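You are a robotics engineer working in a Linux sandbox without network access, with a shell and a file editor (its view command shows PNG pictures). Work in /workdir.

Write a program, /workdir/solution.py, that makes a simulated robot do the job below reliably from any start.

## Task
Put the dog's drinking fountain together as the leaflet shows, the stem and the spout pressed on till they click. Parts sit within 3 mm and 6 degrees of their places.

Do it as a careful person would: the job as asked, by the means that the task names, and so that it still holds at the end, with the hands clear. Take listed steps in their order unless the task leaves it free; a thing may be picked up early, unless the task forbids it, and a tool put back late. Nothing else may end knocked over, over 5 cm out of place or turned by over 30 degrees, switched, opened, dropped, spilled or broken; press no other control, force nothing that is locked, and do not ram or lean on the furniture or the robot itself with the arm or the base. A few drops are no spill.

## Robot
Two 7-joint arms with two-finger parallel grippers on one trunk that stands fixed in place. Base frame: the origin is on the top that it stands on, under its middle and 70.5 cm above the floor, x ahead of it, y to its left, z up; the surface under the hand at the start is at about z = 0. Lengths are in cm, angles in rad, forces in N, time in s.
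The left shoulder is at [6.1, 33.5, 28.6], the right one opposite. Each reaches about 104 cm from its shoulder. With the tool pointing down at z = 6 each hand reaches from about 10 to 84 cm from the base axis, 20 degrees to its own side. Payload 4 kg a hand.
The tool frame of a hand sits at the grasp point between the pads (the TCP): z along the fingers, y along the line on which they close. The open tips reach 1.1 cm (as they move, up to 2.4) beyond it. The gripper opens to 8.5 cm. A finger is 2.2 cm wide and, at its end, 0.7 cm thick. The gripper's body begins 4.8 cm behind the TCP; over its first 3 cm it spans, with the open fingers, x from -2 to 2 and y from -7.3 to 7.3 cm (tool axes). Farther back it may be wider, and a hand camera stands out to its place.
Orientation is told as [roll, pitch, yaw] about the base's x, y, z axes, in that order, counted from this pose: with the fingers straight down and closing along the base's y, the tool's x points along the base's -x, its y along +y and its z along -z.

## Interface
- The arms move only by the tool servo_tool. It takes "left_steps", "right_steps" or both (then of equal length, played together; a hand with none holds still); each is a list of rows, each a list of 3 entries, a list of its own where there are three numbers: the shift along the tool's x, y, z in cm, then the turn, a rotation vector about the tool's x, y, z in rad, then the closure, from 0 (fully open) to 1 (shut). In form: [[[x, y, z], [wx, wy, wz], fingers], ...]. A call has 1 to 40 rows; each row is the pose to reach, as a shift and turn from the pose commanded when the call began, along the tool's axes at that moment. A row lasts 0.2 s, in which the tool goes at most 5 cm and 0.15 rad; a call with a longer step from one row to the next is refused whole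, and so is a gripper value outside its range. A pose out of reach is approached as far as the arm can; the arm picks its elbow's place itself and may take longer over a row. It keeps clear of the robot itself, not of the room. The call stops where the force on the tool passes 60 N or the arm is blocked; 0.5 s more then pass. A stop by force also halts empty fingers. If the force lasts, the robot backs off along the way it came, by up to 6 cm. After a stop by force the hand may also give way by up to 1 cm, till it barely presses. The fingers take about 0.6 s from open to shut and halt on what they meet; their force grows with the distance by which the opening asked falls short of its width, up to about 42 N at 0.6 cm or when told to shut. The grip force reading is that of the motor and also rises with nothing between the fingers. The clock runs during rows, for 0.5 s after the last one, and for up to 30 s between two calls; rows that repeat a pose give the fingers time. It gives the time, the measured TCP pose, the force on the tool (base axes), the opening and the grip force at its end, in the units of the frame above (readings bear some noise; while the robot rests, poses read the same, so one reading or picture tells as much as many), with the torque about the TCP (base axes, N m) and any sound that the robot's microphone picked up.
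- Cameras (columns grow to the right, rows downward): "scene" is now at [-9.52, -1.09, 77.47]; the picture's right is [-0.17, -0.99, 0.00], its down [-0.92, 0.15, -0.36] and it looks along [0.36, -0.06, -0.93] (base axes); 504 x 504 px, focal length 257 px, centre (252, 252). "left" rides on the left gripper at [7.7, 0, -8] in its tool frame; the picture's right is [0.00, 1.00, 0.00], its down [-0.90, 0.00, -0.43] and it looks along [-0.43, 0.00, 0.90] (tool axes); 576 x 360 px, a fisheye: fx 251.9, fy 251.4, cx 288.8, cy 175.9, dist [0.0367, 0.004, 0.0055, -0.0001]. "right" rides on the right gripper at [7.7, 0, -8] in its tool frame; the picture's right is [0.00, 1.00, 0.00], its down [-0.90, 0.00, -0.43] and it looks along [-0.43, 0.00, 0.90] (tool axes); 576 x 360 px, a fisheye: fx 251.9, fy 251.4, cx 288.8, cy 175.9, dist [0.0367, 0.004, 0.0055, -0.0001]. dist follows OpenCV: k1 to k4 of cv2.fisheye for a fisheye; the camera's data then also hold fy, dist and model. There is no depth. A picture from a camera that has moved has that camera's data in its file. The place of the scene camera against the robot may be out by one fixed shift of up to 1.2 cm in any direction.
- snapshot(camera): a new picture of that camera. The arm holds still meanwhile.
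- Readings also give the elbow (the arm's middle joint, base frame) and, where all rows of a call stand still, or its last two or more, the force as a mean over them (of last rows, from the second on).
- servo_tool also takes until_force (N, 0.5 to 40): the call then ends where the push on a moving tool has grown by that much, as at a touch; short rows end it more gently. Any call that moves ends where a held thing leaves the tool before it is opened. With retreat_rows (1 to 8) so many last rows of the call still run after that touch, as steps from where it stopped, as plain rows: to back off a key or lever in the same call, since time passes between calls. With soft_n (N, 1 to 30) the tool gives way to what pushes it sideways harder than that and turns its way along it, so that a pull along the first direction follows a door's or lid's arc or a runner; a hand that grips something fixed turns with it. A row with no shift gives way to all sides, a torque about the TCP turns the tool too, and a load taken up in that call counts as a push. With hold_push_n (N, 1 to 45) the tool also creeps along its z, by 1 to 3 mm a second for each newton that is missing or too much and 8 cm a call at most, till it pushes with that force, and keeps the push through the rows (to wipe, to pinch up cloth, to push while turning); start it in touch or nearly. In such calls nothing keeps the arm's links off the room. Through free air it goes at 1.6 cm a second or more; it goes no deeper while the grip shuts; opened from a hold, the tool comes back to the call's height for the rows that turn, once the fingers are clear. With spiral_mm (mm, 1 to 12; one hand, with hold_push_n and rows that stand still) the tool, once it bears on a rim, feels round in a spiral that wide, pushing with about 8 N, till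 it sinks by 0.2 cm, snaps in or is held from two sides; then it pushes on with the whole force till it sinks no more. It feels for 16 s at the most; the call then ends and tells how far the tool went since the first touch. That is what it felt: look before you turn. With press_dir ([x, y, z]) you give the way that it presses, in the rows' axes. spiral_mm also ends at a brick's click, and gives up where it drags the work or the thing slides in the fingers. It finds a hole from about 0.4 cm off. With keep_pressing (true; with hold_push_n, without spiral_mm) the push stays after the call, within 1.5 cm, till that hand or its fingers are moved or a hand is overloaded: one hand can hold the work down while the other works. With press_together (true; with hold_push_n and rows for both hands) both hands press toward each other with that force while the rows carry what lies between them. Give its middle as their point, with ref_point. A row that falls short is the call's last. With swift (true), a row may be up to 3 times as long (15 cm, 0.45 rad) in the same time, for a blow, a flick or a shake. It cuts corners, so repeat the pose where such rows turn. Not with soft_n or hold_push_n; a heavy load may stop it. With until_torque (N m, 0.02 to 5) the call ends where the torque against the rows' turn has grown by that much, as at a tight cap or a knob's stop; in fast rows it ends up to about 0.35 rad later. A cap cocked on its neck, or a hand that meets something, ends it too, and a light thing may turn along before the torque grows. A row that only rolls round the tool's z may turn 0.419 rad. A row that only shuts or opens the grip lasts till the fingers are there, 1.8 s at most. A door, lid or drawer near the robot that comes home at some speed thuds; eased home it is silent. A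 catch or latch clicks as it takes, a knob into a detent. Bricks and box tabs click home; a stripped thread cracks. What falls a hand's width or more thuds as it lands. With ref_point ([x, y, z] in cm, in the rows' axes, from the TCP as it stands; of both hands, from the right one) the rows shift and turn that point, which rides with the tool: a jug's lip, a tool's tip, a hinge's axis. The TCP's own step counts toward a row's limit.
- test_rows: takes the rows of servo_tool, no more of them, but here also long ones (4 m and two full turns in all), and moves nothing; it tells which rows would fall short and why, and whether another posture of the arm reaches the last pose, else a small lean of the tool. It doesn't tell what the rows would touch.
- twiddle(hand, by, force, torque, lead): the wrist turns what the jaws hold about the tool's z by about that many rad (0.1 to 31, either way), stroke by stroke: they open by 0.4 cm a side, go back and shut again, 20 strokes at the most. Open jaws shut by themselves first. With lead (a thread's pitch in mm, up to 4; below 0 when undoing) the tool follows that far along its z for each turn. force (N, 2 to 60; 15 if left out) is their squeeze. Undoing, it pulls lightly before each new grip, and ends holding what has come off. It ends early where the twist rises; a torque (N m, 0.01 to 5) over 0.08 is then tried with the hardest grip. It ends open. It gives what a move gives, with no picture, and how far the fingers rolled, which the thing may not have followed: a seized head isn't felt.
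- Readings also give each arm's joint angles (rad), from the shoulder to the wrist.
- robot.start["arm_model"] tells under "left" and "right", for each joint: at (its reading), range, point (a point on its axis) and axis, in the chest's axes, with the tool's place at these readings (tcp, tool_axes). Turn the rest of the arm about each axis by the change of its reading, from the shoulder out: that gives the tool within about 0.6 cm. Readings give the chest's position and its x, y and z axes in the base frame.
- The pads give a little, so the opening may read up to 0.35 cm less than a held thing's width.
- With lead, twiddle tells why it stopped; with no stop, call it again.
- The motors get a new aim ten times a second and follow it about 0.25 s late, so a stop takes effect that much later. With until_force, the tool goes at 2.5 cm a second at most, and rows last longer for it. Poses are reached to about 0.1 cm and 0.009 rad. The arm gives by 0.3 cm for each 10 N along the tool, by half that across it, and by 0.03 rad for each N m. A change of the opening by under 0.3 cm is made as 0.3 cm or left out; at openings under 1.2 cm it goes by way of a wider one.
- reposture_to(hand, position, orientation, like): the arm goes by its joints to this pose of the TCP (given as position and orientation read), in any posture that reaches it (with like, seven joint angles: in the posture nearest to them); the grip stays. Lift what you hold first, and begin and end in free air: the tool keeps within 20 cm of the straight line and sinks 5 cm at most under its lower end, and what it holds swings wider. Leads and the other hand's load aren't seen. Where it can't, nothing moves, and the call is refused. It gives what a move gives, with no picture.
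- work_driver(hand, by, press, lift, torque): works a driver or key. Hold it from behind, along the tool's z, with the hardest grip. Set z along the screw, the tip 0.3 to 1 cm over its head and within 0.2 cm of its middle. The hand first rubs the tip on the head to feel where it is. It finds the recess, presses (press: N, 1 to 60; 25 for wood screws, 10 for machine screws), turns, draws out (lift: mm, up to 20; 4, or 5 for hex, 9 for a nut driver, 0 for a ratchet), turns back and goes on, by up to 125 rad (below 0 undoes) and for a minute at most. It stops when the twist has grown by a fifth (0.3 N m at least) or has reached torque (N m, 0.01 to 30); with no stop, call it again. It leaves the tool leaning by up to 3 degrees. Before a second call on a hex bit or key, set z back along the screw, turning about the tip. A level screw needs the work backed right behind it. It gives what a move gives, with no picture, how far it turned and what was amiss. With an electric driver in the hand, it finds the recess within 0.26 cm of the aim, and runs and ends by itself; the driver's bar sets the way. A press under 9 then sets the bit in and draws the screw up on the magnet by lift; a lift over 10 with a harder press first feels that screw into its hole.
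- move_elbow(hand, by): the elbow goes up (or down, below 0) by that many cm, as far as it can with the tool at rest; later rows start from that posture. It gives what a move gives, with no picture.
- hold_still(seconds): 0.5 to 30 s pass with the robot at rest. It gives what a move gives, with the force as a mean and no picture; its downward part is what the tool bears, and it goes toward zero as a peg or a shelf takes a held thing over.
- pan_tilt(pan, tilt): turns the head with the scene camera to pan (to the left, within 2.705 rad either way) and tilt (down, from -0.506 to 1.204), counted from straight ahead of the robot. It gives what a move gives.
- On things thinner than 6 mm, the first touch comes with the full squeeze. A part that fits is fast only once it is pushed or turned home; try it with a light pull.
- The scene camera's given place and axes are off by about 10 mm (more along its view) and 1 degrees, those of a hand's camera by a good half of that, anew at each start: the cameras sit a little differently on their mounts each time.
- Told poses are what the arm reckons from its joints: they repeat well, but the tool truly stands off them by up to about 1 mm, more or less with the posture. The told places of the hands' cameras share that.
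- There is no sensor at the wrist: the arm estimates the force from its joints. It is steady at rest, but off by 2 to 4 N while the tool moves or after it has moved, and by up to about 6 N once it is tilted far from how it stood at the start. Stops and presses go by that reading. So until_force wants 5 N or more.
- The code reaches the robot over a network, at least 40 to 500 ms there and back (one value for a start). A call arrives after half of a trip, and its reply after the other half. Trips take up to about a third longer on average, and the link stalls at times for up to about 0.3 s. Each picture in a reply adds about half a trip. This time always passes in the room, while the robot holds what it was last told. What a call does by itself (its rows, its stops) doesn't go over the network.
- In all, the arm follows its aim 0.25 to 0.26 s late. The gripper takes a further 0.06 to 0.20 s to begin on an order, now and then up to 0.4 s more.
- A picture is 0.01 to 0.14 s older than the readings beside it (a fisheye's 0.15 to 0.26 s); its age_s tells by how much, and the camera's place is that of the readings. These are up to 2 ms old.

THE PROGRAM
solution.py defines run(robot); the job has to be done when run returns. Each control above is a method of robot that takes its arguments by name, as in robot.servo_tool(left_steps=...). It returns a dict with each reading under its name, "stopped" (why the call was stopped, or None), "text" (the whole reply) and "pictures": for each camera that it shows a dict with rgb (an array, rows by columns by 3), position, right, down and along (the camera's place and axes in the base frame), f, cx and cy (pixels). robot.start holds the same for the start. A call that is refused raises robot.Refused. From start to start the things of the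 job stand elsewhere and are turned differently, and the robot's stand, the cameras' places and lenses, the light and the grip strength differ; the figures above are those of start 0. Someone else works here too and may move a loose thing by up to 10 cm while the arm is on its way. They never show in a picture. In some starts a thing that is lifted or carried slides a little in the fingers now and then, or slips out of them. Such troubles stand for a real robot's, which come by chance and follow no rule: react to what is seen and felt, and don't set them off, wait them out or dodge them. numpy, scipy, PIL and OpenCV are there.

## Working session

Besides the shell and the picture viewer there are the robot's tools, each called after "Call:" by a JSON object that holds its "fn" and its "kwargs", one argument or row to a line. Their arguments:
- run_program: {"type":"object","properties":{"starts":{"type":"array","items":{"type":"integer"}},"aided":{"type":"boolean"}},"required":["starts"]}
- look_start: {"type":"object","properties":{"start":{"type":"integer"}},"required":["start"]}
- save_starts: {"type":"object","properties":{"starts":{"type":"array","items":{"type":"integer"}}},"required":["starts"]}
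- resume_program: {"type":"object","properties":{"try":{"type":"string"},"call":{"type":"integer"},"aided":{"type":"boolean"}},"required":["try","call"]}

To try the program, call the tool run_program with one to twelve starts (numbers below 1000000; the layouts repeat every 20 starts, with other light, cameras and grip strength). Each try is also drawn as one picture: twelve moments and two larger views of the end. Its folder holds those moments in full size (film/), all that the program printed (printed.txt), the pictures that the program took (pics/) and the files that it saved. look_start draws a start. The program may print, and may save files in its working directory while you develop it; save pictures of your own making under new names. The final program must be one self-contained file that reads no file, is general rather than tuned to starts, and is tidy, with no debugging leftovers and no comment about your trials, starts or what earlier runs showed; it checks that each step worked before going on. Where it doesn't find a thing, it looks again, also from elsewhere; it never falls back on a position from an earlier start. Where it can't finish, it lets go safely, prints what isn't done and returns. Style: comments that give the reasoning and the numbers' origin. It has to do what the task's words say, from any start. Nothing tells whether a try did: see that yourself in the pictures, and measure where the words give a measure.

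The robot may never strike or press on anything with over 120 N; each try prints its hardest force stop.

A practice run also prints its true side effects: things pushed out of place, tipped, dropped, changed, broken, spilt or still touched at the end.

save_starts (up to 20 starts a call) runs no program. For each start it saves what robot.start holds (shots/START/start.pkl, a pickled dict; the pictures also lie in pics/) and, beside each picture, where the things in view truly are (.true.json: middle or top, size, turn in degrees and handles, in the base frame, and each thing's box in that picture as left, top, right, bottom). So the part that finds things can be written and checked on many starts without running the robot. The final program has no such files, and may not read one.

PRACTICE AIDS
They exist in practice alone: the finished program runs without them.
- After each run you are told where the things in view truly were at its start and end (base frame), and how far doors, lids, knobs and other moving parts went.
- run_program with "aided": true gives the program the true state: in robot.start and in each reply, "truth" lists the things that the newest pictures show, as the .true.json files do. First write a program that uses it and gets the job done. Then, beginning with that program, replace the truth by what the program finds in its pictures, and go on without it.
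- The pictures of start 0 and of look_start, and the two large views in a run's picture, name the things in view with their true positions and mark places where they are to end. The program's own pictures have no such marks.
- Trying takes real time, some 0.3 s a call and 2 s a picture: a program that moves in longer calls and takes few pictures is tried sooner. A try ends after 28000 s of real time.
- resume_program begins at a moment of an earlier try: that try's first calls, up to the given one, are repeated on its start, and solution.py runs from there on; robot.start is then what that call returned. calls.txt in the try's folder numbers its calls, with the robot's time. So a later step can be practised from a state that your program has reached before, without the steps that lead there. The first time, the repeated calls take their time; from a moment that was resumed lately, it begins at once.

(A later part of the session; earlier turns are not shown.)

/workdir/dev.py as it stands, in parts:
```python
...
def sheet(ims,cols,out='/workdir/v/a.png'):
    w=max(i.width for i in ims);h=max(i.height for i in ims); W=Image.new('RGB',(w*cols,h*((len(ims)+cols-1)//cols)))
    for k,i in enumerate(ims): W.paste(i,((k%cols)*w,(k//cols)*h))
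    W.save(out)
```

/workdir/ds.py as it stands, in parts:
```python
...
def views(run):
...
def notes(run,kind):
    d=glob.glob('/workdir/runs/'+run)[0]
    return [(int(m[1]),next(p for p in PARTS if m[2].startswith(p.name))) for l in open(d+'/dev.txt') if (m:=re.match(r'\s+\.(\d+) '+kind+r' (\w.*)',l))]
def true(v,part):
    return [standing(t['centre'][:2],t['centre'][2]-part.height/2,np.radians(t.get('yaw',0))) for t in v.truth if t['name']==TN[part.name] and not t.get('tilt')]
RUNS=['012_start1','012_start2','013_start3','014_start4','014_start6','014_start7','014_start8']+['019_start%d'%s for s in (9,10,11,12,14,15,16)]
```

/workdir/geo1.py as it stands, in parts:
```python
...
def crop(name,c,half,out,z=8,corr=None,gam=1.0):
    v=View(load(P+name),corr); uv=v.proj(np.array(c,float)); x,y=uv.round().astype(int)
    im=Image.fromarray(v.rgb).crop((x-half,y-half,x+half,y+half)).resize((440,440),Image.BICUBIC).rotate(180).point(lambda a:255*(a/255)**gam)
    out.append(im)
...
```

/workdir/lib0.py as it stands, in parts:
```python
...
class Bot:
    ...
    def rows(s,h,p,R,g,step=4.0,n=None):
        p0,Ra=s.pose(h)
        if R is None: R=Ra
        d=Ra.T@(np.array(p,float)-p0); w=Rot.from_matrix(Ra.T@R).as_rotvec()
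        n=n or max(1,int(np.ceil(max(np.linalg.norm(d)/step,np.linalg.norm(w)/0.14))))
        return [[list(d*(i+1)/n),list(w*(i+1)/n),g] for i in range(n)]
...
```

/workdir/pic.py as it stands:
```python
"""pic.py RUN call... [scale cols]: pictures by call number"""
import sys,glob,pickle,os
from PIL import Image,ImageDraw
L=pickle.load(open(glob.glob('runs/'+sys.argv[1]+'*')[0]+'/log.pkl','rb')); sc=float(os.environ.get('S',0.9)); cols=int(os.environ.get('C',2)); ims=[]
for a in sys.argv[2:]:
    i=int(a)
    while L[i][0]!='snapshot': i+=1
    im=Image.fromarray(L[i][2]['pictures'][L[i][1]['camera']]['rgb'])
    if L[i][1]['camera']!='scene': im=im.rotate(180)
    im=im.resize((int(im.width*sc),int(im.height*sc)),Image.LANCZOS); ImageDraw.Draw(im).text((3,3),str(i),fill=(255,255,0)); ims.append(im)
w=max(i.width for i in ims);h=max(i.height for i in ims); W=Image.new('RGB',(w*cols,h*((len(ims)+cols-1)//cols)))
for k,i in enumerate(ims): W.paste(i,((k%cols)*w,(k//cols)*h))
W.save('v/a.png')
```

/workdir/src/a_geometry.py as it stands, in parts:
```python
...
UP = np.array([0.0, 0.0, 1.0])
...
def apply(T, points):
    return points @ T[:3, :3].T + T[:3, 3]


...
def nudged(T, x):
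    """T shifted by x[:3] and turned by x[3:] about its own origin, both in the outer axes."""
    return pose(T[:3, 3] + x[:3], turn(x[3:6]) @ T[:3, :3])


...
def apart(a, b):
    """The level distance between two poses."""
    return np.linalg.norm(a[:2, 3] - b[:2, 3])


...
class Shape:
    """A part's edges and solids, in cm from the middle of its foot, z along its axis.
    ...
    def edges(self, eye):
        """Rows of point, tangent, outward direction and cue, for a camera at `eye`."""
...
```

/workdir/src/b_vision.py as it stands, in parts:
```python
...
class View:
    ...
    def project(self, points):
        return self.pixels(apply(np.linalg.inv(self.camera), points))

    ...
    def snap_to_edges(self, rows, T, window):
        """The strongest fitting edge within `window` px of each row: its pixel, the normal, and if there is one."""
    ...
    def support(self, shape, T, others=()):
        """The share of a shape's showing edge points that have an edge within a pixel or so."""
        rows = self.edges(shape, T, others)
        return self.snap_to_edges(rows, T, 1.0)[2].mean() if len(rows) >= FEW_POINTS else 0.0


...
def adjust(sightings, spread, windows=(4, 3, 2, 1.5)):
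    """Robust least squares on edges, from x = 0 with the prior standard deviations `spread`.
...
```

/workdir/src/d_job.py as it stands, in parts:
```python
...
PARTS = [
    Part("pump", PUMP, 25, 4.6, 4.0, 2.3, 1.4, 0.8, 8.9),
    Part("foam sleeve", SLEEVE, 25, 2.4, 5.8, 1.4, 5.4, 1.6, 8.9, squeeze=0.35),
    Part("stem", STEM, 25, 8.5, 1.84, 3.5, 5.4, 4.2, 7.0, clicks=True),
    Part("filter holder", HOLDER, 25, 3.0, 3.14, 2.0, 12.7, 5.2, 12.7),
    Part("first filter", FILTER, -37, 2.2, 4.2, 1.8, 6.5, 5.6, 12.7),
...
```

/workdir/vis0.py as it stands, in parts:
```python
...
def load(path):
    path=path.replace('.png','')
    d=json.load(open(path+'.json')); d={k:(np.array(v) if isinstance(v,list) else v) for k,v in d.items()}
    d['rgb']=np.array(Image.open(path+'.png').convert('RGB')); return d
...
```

Call:
{"fn": "run_program", "kwargs": {
  "starts": [17,18,19,41],
  "aided": true
}}

```text
start 17: the program ran to its end; ended at 287 s after 199 calls; force stops 0; side effects: none; picture: runs/020_start17/film.png
truly, at the start (base frame, cm): fountain basin middle [24.0, -3.5, 3.5], turned -101.0 degrees; fountain pump middle [20.3, 25.7, 2.7], turned -90.0 degrees; foam sleeve middle [20.3, 35.2, 1.6], turned -90.0 degrees; filter holder middle [30.1, 31.7, 1.9], turned -90.0 degrees; drinking dish middle [23.9, -43.8, 1.7], turned -89.0 degrees; carbon filter middle [19.2, -29.3, 1.5], turned -89.0 degrees; carbon filter middle [28.2, -29.2, 1.5], turned -89.0 degrees; riser stem middle [20.4, 17.7, 4.7], turned -90.0 degrees; fountain spout middle [30.4, 17.2, 2.0], turned -90.0 degrees; fountain leaflet middle [48.8, 23.1, 13.3], turned -90.0 degrees; filter tray middle [23.8, -38.8, 0.6], turned -89.0 degrees; coffee dripper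 middle [45.7, -62.8, 15.9], turned 170.0 degrees; coffee pad middle [35.0, -57.5, 1.8], turned 0.0 degrees; coffee pad middle [35.0, -57.5, 0.6], turned 0.0 degrees
truly, at the end (base frame, cm): fountain basin middle [24.0, -3.5, 3.5], turned -101.0 degrees; fountain pump middle [20.3, 25.7, 2.7], turned -89.0 degrees; foam sleeve middle [22.3, 13.8, 2.2], turned -90.0 degrees; filter holder middle [30.2, 31.6, 1.9], turned -84.0 degrees; drinking dish middle [24.1, -38.8, 1.7], turned -89.0 degrees; carbon filter middle [21.9, 0.1, 2.3], turned -119.0 degrees; carbon filter middle [27.1, -26.9, 1.5], turned -126.0 degrees; riser stem middle [24.0, 21.6, 1.4], turned -70.0 degrees; fountain spout middle [30.7, 21.6, 2.3], turned 100.0 degrees; fountain leaflet middle [48.8, 23.1, 13.3], turned -90.0 degrees; pump tray middle [25.3, 27.7, 1.2], turned -90.0 degrees; filter tray middle [23.8, -38.8, 0.6], turned -89.0 degrees; coffee pad middle [35.0, -57.5, 1.8], turned 0.0 degrees; coffee dripper middle [45.7, -62.8, 15.9], turned 170.0 degrees; coffee pad middle [35.0, -57.5, 0.6], turned 0.0 degrees; coffee carafe middle [45.4, -62.7, 5.8], turned 170.0 degrees
truly, parts that move: coffee mill drawer slides from 0 (shut) to 75 (open) mm: 0 at the start, 0 to 0 on the way, 0 at the end; coffee mill crank turns from 0 (shut) to 360 (open) degrees: 0 at the start, 0 to 0 on the way, 0 at the end
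lowest elbow 48.29 cpu 19 t 286.8

start 18: the program ran to its end; ended at 272 s after 195 calls; force stops 0; side effects: none; picture: runs/020_start18/film.png
truly, at the start (base frame, cm): fountain basin middle [28.7, -11.8, 3.5], turned -92.0 degrees; fountain pump middle [24.6, 21.3, 2.7], turned -81.0 degrees; foam sleeve middle [23.1, 30.7, 1.6], turned -81.0 degrees; filter holder middle [33.3, 28.9, 1.9], turned -81.0 degrees; drinking dish middle [30.1, -45.5, 1.7], turned -84.0 degrees; carbon filter middle [24.1, -31.6, 1.5], turned -84.0 degrees; carbon filter middle [33.0, -30.5, 1.5], turned -84.0 degrees; riser stem middle [25.9, 13.5, 4.7], turned -81.0 degrees; fountain spout middle [35.9, 14.6, 2.0], turned -81.0 degrees; filter tray middle [29.6, -40.5, 0.6], turned -84.0 degrees; fountain leaflet middle [53.9, 19.9, 13.3], turned -90.0 degrees; coffee dripper middle [50.7, -67.8, 15.9], turned 170.0 degrees; coffee pad middle [40.0, -62.5, 1.8], turned 0.0 degrees; coffee pad middle [40.0, -62.5, 0.6], turned 0.0 degrees; coffee carafe middle [50.4, -67.7, 5.8], turned 170.0 degrees
truly, at the end (base frame, cm): fountain basin middle [28.7, -11.8, 3.5], turned -92.0 degrees; fountain pump middle [28.2, 3.7, 2.0], turned -169.0 degrees; foam sleeve middle [23.1, 30.7, 1.6], turned -83.0 degrees; filter holder middle [33.3, 28.9, 1.9], turned -77.0 degrees; drinking dish middle [29.9, -38.1, 1.7], turned -82.0 degrees; carbon filter middle [28.8, -11.6, 2.3], turned -101.0 degrees; carbon filter middle [29.4, -8.0, 3.0], turned -52.0 degrees; riser stem middle [25.9, 13.5, 4.7], turned -68.0 degrees; fountain spout middle [35.8, 14.7, 2.0], turned -85.0 degrees; fountain leaflet middle [53.9, 19.9, 13.3], turned -90.0 degrees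; pump tray middle [29.2, 24.1, 1.2], turned -81.0 degrees; filter tray middle [29.6, -40.5, 0.6], turned -84.0 degrees; coffee pad middle [40.0, -62.5, 1.8], turned 0.0 degrees; coffee pad middle [40.0, -62.5, 0.6], turned 0.0 degrees; coffee dripper middle [50.7, -67.8, 15.9], turned 170.0 degrees; coffee mill middle [29.0, -72.0, 8.3], turned -90.0 degrees
truly, parts that move: coffee mill drawer slides from 0 (shut) to 75 (open) mm: 0 at the start, 0 to 0 on the way, 0 at the end; coffee mill crank turns from 0 (shut) to 360 (open) degrees: 0 at the start, 0 to 0 on the way, 0 at the end
lowest elbow 52.48 cpu 19 t 272.2

start 19: the program ran to its end; ended at 329 s after 204 calls; force stops 0; side effects: none; picture: runs/020_start19/film.png
truly, at the start (base frame, cm): fountain basin middle [28.7, -10.8, 3.5], turned -102.0 degrees; fountain pump middle [25.5, 22.7, 2.7], turned -94.0 degrees; foam sleeve middle [26.2, 32.2, 1.6], turned -94.0 degrees; filter holder middle [35.7, 28.0, 1.9], turned -94.0 degrees; drinking dish middle [28.6, -46.8, 1.7], turned -86.0 degrees; carbon filter middle [23.2, -32.6, 1.5], turned -86.0 degrees; carbon filter middle [32.1, -32.1, 1.5], turned -86.0 degrees; riser stem middle [24.9, 14.7, 4.7], turned -94.0 degrees; fountain spout middle [34.8, 13.5, 2.0], turned -94.0 degrees; fountain leaflet middle [54.0, 18.0, 13.3], turned -90.0 degrees; filter tray middle [28.3, -41.8, 0.6], turned -86.0 degrees; pump tray middle [30.6, 24.4, 1.2], turned -94.0 degrees
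truly, at the end (base frame, cm): fountain basin middle [28.7, -10.8, 3.5], turned -102.0 degrees; fountain pump middle [25.5, 22.7, 2.7], turned -100.0 degrees; foam sleeve middle [26.1, 32.1, 1.6], turned -95.0 degrees; filter holder middle [31.0, 5.3, 5.6], turned -90.0 degrees; drinking dish middle [28.5, -46.7, 1.7], turned -88.0 degrees; carbon filter middle [22.1, -28.3, 2.1], turned 105.0 degrees; carbon filter middle [29.6, -15.2, 2.3], turned -82.0 degrees; riser stem middle [33.6, 5.7, 1.6], turned -22.0 degrees; fountain spout middle [33.9, -12.0, 2.4], turned -102.0 degrees; filter tray middle [28.3, -41.8, 0.6], turned -86.0 degrees; coffee pad middle [40.0, -62.5, 1.8], turned 0.0 degrees; coffee pad middle [40.0, -62.5, 0.6], turned 0.0 degrees; coffee dripper middle [50.7, -67.8, 15.9], turned 170.0 degrees; fountain leaflet middle [54.0, 18.0, 13.3], turned -90.0 degrees; coffee mill middle [29.0, -72.0, 8.3], turned -90.0 degrees; coffee carafe middle [50.4, -67.7, 5.8], turned 170.0 degrees
truly, parts that move: coffee mill drawer slides from 0 (shut) to 75 (open) mm: 0 at the start, 0 to 0 on the way, 0 at the end; coffee mill crank turns from 0 (shut) to 360 (open) degrees: 0 at the start, 0 to 0 on the way, 0 at the end
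something is in the way of the fingers at the spout
lowest elbow 49.0 cpu 18 t 328.7

start 41: the program ran to its end; ended at 311 s after 190 calls; force stops 0; side effects: none; picture: runs/020_start41/film.png
truly, at the start (base frame, cm): fountain basin middle [28.0, -7.7, 3.5], turned -91.0 degrees; fountain pump middle [25.5, 23.0, 2.7], turned -86.0 degrees; foam sleeve middle [24.8, 32.5, 1.6], turned -86.0 degrees; filter holder middle [34.9, 29.7, 1.9], turned -86.0 degrees; drinking dish middle [29.5, -46.8, 1.7], turned -79.0 degrees; carbon filter middle [22.4, -33.4, 1.5], turned -79.0 degrees; carbon filter middle [31.2, -31.7, 1.5], turned -79.0 degrees; riser stem middle [26.0, 15.1, 4.7], turned -86.0 degrees; fountain spout middle [36.0, 15.2, 2.0], turned -86.0 degrees; fountain leaflet middle [54.0, 18.0, 13.3], turned -90.0 degrees; coffee dripper middle [50.7, -67.8, 15.9], turned 170.0 degrees; filter tray middle [28.5, -41.9, 0.6], turned -79.0 degrees; coffee carafe middle [50.4, -67.7, 5.8], turned 170.0 degrees; coffee pad middle [40.0, -62.5, 1.8], turned 0.0 degrees; coffee pad middle [40.0, -62.5, 0.6], turned 0.0 degrees; pump tray middle [30.3, 25.4, 1.2], turned -86.0 degrees
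truly, at the end (base frame, cm): fountain basin middle [28.0, -7.7, 3.5], turned -91.0 degrees; fountain pump middle [28.1, 6.3, 2.3], turned -84.0 degrees; foam sleeve middle [24.8, 32.5, 1.6], turned -85.0 degrees; filter holder middle [32.1, 7.5, 2.4], turned -68.0 degrees; drinking dish middle [29.5, -46.6, 1.7], turned -79.0 degrees; carbon filter middle [27.8, -7.7, 2.3], turned -80.0 degrees; carbon filter middle [34.7, -36.3, 1.5], turned -79.0 degrees; riser stem middle [25.9, 15.1, 4.7], turned -81.0 degrees; fountain spout middle [36.0, 15.2, 2.0], turned -79.0 degrees; fountain leaflet middle [54.0, 18.0, 13.3], turned -90.0 degrees; pump tray middle [30.3, 25.4, 1.2], turned -86.0 degrees; filter tray middle [28.5, -41.9, 0.6], turned -79.0 degrees; coffee pad middle [40.0, -62.5, 1.8], turned 0.0 degrees; coffee pad middle [40.0, -62.5, 0.6], turned 0.0 degrees; coffee dripper middle [50.7, -67.8, 15.9], turned 170.0 degrees; coffee mill middle [29.0, -72.0, 8.3], turned -90.0 degrees
truly, parts that move: coffee mill drawer slides from 0 (shut) to 75 (open) mm: 0 at the start, 0 to 0 on the way, 0 at the end; coffee mill crank turns from 0 (shut) to 360 (open) degrees: 0 at the start, 0 to 0 on the way, 0 at the end
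the second filter isn't where it was seen; looking again
the second filter isn't found
lowest elbow 54.11 cpu 19 t 310.6
```

```bash
cd /workdir && grep "^ drop\|gone" $(ls -d runs/* | tail -4 | sed 's/$/\/dev.txt/') | cut -c6-140
```

```text
020_start17/dev.txt: drop 36 pump [20.4  25.68  6.19] -> [20.3 25.7  2.7] 0
020_start17/dev.txt: drop 61 foam sleeve [22.27 14.47 10.94] -> [22.5 14.3  2.2] 12
020_start17/dev.txt: drop 83 stem [20.68 15.82  8.99] -> [24.  21.6  1.4] 92
020_start17/dev.txt: drop 105 filter holder [30.24 31.62 14.67] -> [30.2 31.6  1.9] 0
020_start17/dev.txt: drop 128 first filter [22.79 -9.23 14.58] -> [21.9  0.1  2.3] 166
020_start17/dev.txt: drop 149 second filter [ 27.77 -29.17  13.91] -> [ 27.1 -26.9   1.5] 0
020_start17/dev.txt: drop 171 dish [ 23.77 -38.69  14.67] -> [ 24.1 -38.8   1.7] 0
020_start17/dev.txt: drop 193 spout [30.42 17.21 13.38] -> [30.7 21.6  2.3] 155
020_start18/dev.txt: drop 37 pump [26.25  8.63 10.86] -> [28.2  3.7  2. ] 90
020_start18/dev.txt: drop 58 foam sleeve [23.   30.76 10.58] -> [23.1 30.7  1.6] 0
020_start18/dev.txt: drop 79 stem [25.82 13.5   3.84] -> [25.9 13.5  4.7] 0
020_start18/dev.txt: drop 100 filter holder [33.22 28.87  8.42] -> [33.3 28.9  1.9] 0
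020_start18/dev.txt: drop 123 first filter [ 28.74 -11.68  14.68] -> [ 28.8 -11.6   2.3] 12
020_start18/dev.txt: drop 145 second filter [ 28.83 -11.67  14.69] -> [ 28.8 -11.6   2.3] 11
020_start18/dev.txt: drop 167 dish [ 29.89 -38.    14.75] -> [ 29.9 -38.1   1.7] 0
020_start18/dev.txt: drop 189 spout [35.73 14.65 13.26] -> [35.8 14.7  2. ] 0
020_start19/dev.txt: drop 36 pump [25.46 22.66 10.15] -> [25.5 22.7  2.7] 0
020_start19/dev.txt: drop 58 foam sleeve [26.14 32.12  7.18] -> [26.1 32.1  1.6] 0
020_start19/dev.txt: drop 80 stem [26.05  7.39  8.87] -> [33.7  5.8  1.7] 83
020_start19/dev.txt: drop 102 filter holder [31.58  5.64 14.72] -> [31.   5.3  5.6] 26
020_start19/dev.txt: drop 124 first filter [ 22.97 -32.58   8.93] -> [ 22.1 -28.3   2.1] 161
020_start19/dev.txt: drop 146 second filter [ 29.15 -13.24  14.75] -> [ 29.6 -15.1   2.3] 13
020_start19/dev.txt: drop 167 dish [ 28.4  -46.77  14.65] -> [ 28.5 -46.7   1.7] 0
020_start19/dev.txt: drop 198 spout [ 28.69 -10.8   14.71] -> [ 33.9 -12.    2.4] 180
020_start41/dev.txt: drop 37 pump [26.97  5.13 10.98] -> [28.1  6.3  2.3] 0
020_start41/dev.txt: drop 58 foam sleeve [24.83 32.4   7.66] -> [24.8 32.5  1.6] 0
020_start41/dev.txt: drop 79 stem [25.99 15.    4.09] -> [26.  15.1  4.7] 0
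020_start41/dev.txt: drop 101 filter holder [30.21  4.28 14.62] -> [32.1  7.5  2.4] 6
020_start41/dev.txt: drop 124 first filter [28.04 -7.6  14.66] -> [27.8 -7.7  2.3] 12
020_start41/dev.txt: drop 162 dish [ 29.37 -46.74  12.78] -> [ 29.5 -46.6   1.7] 0
020_start41/dev.txt: drop 184 spout [35.97 15.16  9.46] -> [36.  15.2  2. ] 0
```

```bash
cd /workdir && cat > t11.py <<'E'
from ds import *
from PIL import ImageDraw
def drops():
    out=[]
    for run in ('020_start17','020_start18','020_start19','020_start41'):
        V=views(run)
        for l in open('runs/'+run+'/dev.txt'):
            m=re.match(r' drop (\d+) (.*?) \[.*\] -> \[(.*)\] (\d+)',l)
            if m:
                c=int(m[1]); ks=[k for k in V if k>=c][:4]
                out.append((run,c,next(p for p in PARTS if p.name==m[2]),np.array(m[3].split(),float),int(m[4]),[V[k] for k in ks]))
    return out
if __name__=='__main__':
    ims=[]
    for run,c,part,p,tilt,vs in drops():
        if tilt>3:
            v=vs[1]; u=v.project(p).astype(int); h=int(30+6*max(part.height,17*part.swivels))
            im=Image.fromarray(v.rgb.astype(np.uint8)).crop((u[0]-h,u[1]-h,u[0]+h,u[1]+h)).resize((250,250),Image.LANCZOS); ImageDraw.Draw(im).text((3,3),'%s %d %s %d'%(run[-2:],c,part.name,tilt),fill=(255,255,0)); ims.append(im)
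    sheet(ims,5)
E
python3 t11.py
```

```text
(no output)
```

View /workdir/v/a.png

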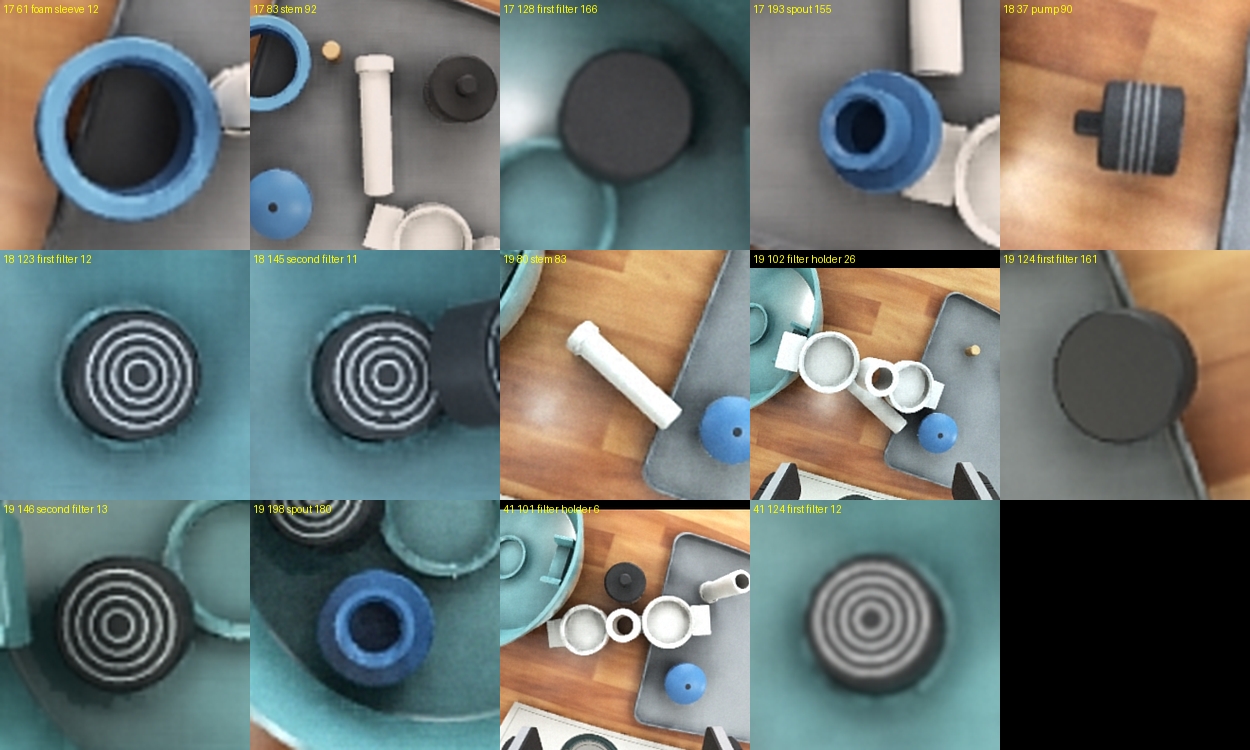

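```bash
cd /workdir
cat > t12.py <<'E'
# refine circles: per-group (dr,dz) from many close views
from ds import *
import collections
want=sys.argv[1:]
data=collections.defaultdict(list)
for run in RUNS:
    V=views(run)
    for (c,p),(c2,p2) in zip(notes(run,'above'),[x for x in notes(run,'over')]):
        if p is not p2 or c2!=c+2: continue
        vs=[V[c],V[c2],V[c2+2]] if c2+2 in V else [V[c],V[c2]]
        Ts=true(V[c],p)
        if not Ts: continue
        T=min(Ts,key=lambda T:apart(T,V[c].camera))
        if apart(T,V[c].camera)>2: continue
        x=adjust(lambda x:[(v,p.shape,nudged(T,x),()) for v in vs],[.3,.3,0,0,0,0.02*p.swivels]); T=nudged(T,x)
        if min(v.support(p.shape,T) for v in vs)>0.5: data[p.name.split()[-1]].append((p,vs,T))
for name,D in data.items():
    sh=D[0][0].shape; print(name,len(D))
    groups=[Shape(tubes=sh.tubes,boxes=sh.boxes,**{('rims' if c[0] else 'marks'):[c[1:]]}) for c in sh.circles if c[1]>=0]+[Shape(tubes=sh.tubes,walls=[w]) for w in sh.walls]
    for g in groups:
        A=[];b=[];sup=[]
        for p,vs,T in D:
            for v in vs:
                try: rows=v.edges(g,T)
                except ValueError: continue
                if len(rows)<3: continue
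                px,n,f=v.snap_to_edges(rows,T,2.0); sup.append(v.snap_to_edges(rows,T,1.0)[2].mean())
                P=rows[:,:3]; cx=g.circles[0][1] if g.circles else 0; rad=(P-[cx,0,0])*[1,1,0]; rad/=np.linalg.norm(rad,axis=1)[:,None]
                u=v.project(apply(T,P)); J=[((v.project(apply(T,P+0.01*d))-u)*n).sum(1)/0.01 for d in(rad,UP)]
                A.append(np.array(J).T[f]); b.append(((px-u)*n).sum(1)[f])
        if not A: continue
        A=np.vstack(A);b=np.concatenate(b); w=np.ones(len(b))
        for _ in range(5):
            x=np.linalg.solve(A.T@(A*w[:,None])+np.eye(2)*10,A.T@(w*b)); w=1/(1+((b-A@x)/0.6)**2)
        print('  ',(g.circles or g.walls)[0][:-1],'support %.2f'%np.mean(sup),'dr,dz',x.round(2),'sd %.2f'%np.median(abs(b-A@x)))
E
python3 t12.py
```

```text
pump 12
   (True, 0, 2.0, 3.2, 1) support 0.91 dr,dz [-0.01 -0.02] sd 0.30
   (True, 0, 2.0, 0.05, -1) support 0.71 dr,dz [-0.   0.1] sd 0.34
   (False, 0, 0.53, 4.52, 1) support 0.74 dr,dz [ 0.03 -0.08] sd 0.52
   (2.0, 0, 3.2) support 0.61 dr,dz [-0.05  0.  ] sd 0.64
sleeve 12
   (True, 0, 2.88, 2.37, 1) support 0.98 dr,dz [ 0.01 -0.08] sd 0.28
   (True, 0, 2.88, 0.05, -1) support 0.99 dr,dz [-0.    0.08] sd 0.29
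   (False, 0, 2.09, 2.24, 1) support 0.96 dr,dz [-0.   -0.02] sd 0.24
   (2.9, 0, 2.4) support 0.96 dr,dz [-0.01 -0.  ] sd 0.21
stem 11
   (True, 0, 0.92, 8.38, 1) support 0.80 dr,dz [-0.02 -0.05] sd 0.38
   (True, 0, 1.16, 0.1, -1) support 0.92 dr,dz [-0.02 -0.09] sd 0.25
   (False, 0, 0.59, 8.48, 1) support 0.87 dr,dz [ 0.   -0.05] sd 0.34
   (0.92, 1.0, 8.2) support 0.91 dr,dz [-0.02  0.  ] sd 0.26
holder 12
   (True, 4.2, 2.61, 1.32, 1) support 0.94 dr,dz [ 0.04 -0.19] sd 0.45
   (True, 4.2, 2.61, 0.04, -1) support 0.64 dr,dz [-0.04  0.36] sd 0.85
   (False, 0, 0.99, 2.96, 1) support 1.00 dr,dz [-0.    0.01] sd 0.29
   (False, 0, 1.58, 2.96, 1) support 0.83 dr,dz [-0.02  0.  ] sd 0.25
filter 22
   (True, 0, 2.1, 2.1, 1) support 0.94 dr,dz [-0.01 -0.08] sd 0.26
   (True, 0, 2.1, 0.1, -1) support 0.98 dr,dz [-0.02 -0.01] sd 0.22
   (False, 0, 0.9199999999999999, 2.25, 1) support 1.00 dr,dz [ 0.01 -0.05] sd 0.26
   (False, 0, 0.78, 2.25, 1) support 0.99 dr,dz [-0.02 -0.06] sd 0.26
   (False, 0, 1.75, 2.25, 1) support 0.99 dr,dz [-0.02 -0.04] sd 0.29
   (False, 0, 1.6099999999999999, 2.25, 1) support 0.90 dr,dz [-0.05 -0.06] sd 0.26
   (2.1, 0, 2.2) support 0.97 dr,dz [-0.02 -0.  ] sd 0.26
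dish 11
   (False, 0, 0.97, 2.58, 1) support 1.00 dr,dz [-0.01 -0.02] sd 0.25
   (False, 0, 1.6, 2.56, 1) support 0.80 dr,dz [ 0.01 -0.08] sd 0.49
   (False, 0, 5.96, 0.29, 1) support 0.87 dr,dz [-0.02 -0.03] sd 0.27
   (False, 0, 7.5, 1.2, 1) support 0.99 dr,dz [-0.01 -0.04] sd 0.25
spout 11
   (True, 0, 2.19, 2.32, 1) support 0.94 dr,dz [ 0.   -0.08] sd 0.30
   (True, 0, 2.2, 1.62, -1) support 0.94 dr,dz [-0.04 -0.14] sd 0.28
   (True, 0, 1.52, 0.1, -1) support 0.69 dr,dz [0.3  0.64] sd 0.66
   (False, 0, 0.27, 3.1, 1) support 0.97 dr,dz [ 0.01 -0.02] sd 0.26
```

```bash
cd /workdir && ls runs/019_start9/film | head -20 | tr '\n' ' '; python3 - <<'E'
from PIL import Image
import glob
f=sorted(glob.glob('runs/019_start9/film/*'))
ims=[Image.open(f[i]).convert('RGB') for i in (2,5,8)]
print(ims[0].size)
W=Image.new('RGB',(sum(i.width for i in ims),ims[0].height))
for k,i in enumerate(ims): W.paste(i,(k*i.width,0))
W.thumbnail((1500,900)); W.save('v/a.png')
E
grep -h "pressed\|snap" runs/01[2-9]*/dev.txt | tr '\n' ' ' | sed "s/ *#[0-9]* t=[0-9.]* \['heard: snap'\] *pressed/ SNAP/g; s/ *pressed [0-9]*//g" | cut -c1-400
```

```text
00_0s.png 01_21s.png 02_56s.png 03_75s.png 04_93s.png 05_118s.png 06_138s.png 07_176s.png 08_213s.png 09_252s.png 10_315s.png 11_359s.png (640, 400)
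   #81 t=129.2 ['heard: snap']    #204 t=289.7 ['heard: snap']    #86 t=124.6 ['heard: snap'] SNAP 15 SNAP 25 SNAP 25 SNAP 15 SNAP 25 SNAP 15 SNAP 25 SNAP 25 SNAP 35 SNAP 35 SNAP 25 SNAP 15 SNAP 35 SNAP 25 SNAP 35 SNAP 15    #87 t=133.1 ['the left tool went since the first touch: [-0.01, 0.05, -0.89]', 'heard: snap', 'stopped in row 7 (left hand): it sank and bears again, or is held from two sides
```

View /workdir/v/a.png

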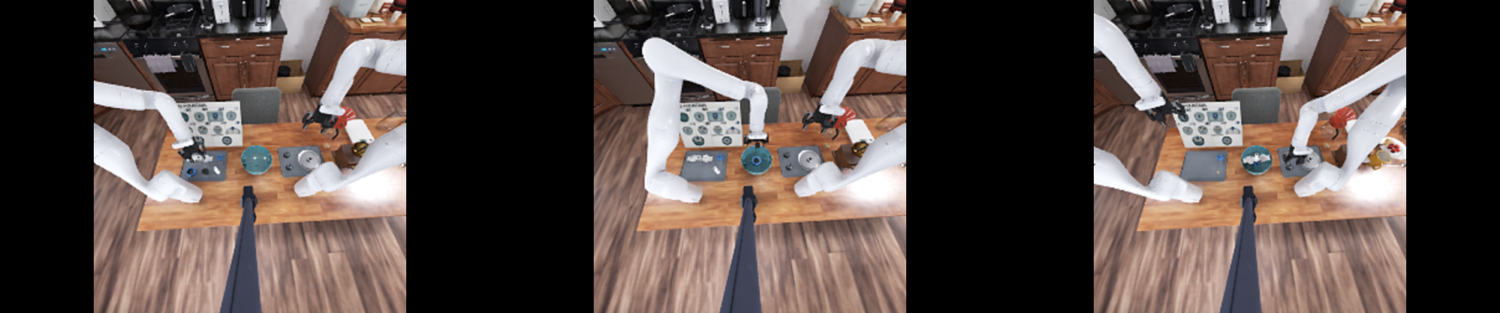

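```bash
cd /workdir && python3 - <<'E'
from PIL import Image
import pickle,numpy as np,cv2
from scipy.spatial.transform import Rotation as R
ims=[]
for s in (0,3,7,9):
    st=pickle.load(open(f'shots/{s}/start.pkl','rb')); p=st['pictures']['scene']
    A=np.array([p['right'],p['down'],p['along']])
    def pr(X): q=A@(X-p['position']); return q[:2]/q[2]*p['f']+[p['cx'],p['cy']]
    for h in ('right',):
        M=R.from_euler('xyz',st[h+'_orientation']).as_matrix()@np.diag([-1,1,-1]); c=np.array(st[h+'_position'])
        z=6; im=cv2.resize(np.ascontiguousarray(p['rgb']),None,fx=z,fy=z,interpolation=cv2.INTER_CUBIC); im=(255*(im/255)**0.6).astype(np.uint8)
        for x in (4,10.5):
            for y in(-3,3):
                for zz in(-12,-6): cv2.circle(im,tuple(((pr(c+M@[x,y,zz])+.5)*z).astype(int)),3,(255,0,0) if zz<-7 else (255,255,0),-1)
        cv2.circle(im,tuple(((pr(c+M@[7.7,0,-8])+.5)*z).astype(int)),4,(0,255,0),-1)
        u=pr(c+M@[4,0,-9])*z; ims.append(Image.fromarray(im).crop((u[0]-320,u[1]-320,u[0]+320,u[1]+320)).resize((360,360)))
W=Image.new('RGB',(1440,360))
for k,i in enumerate(ims): W.paste(i,(k*360,0))
W.save('v/a.png')
E
```

```text
(no output)
```

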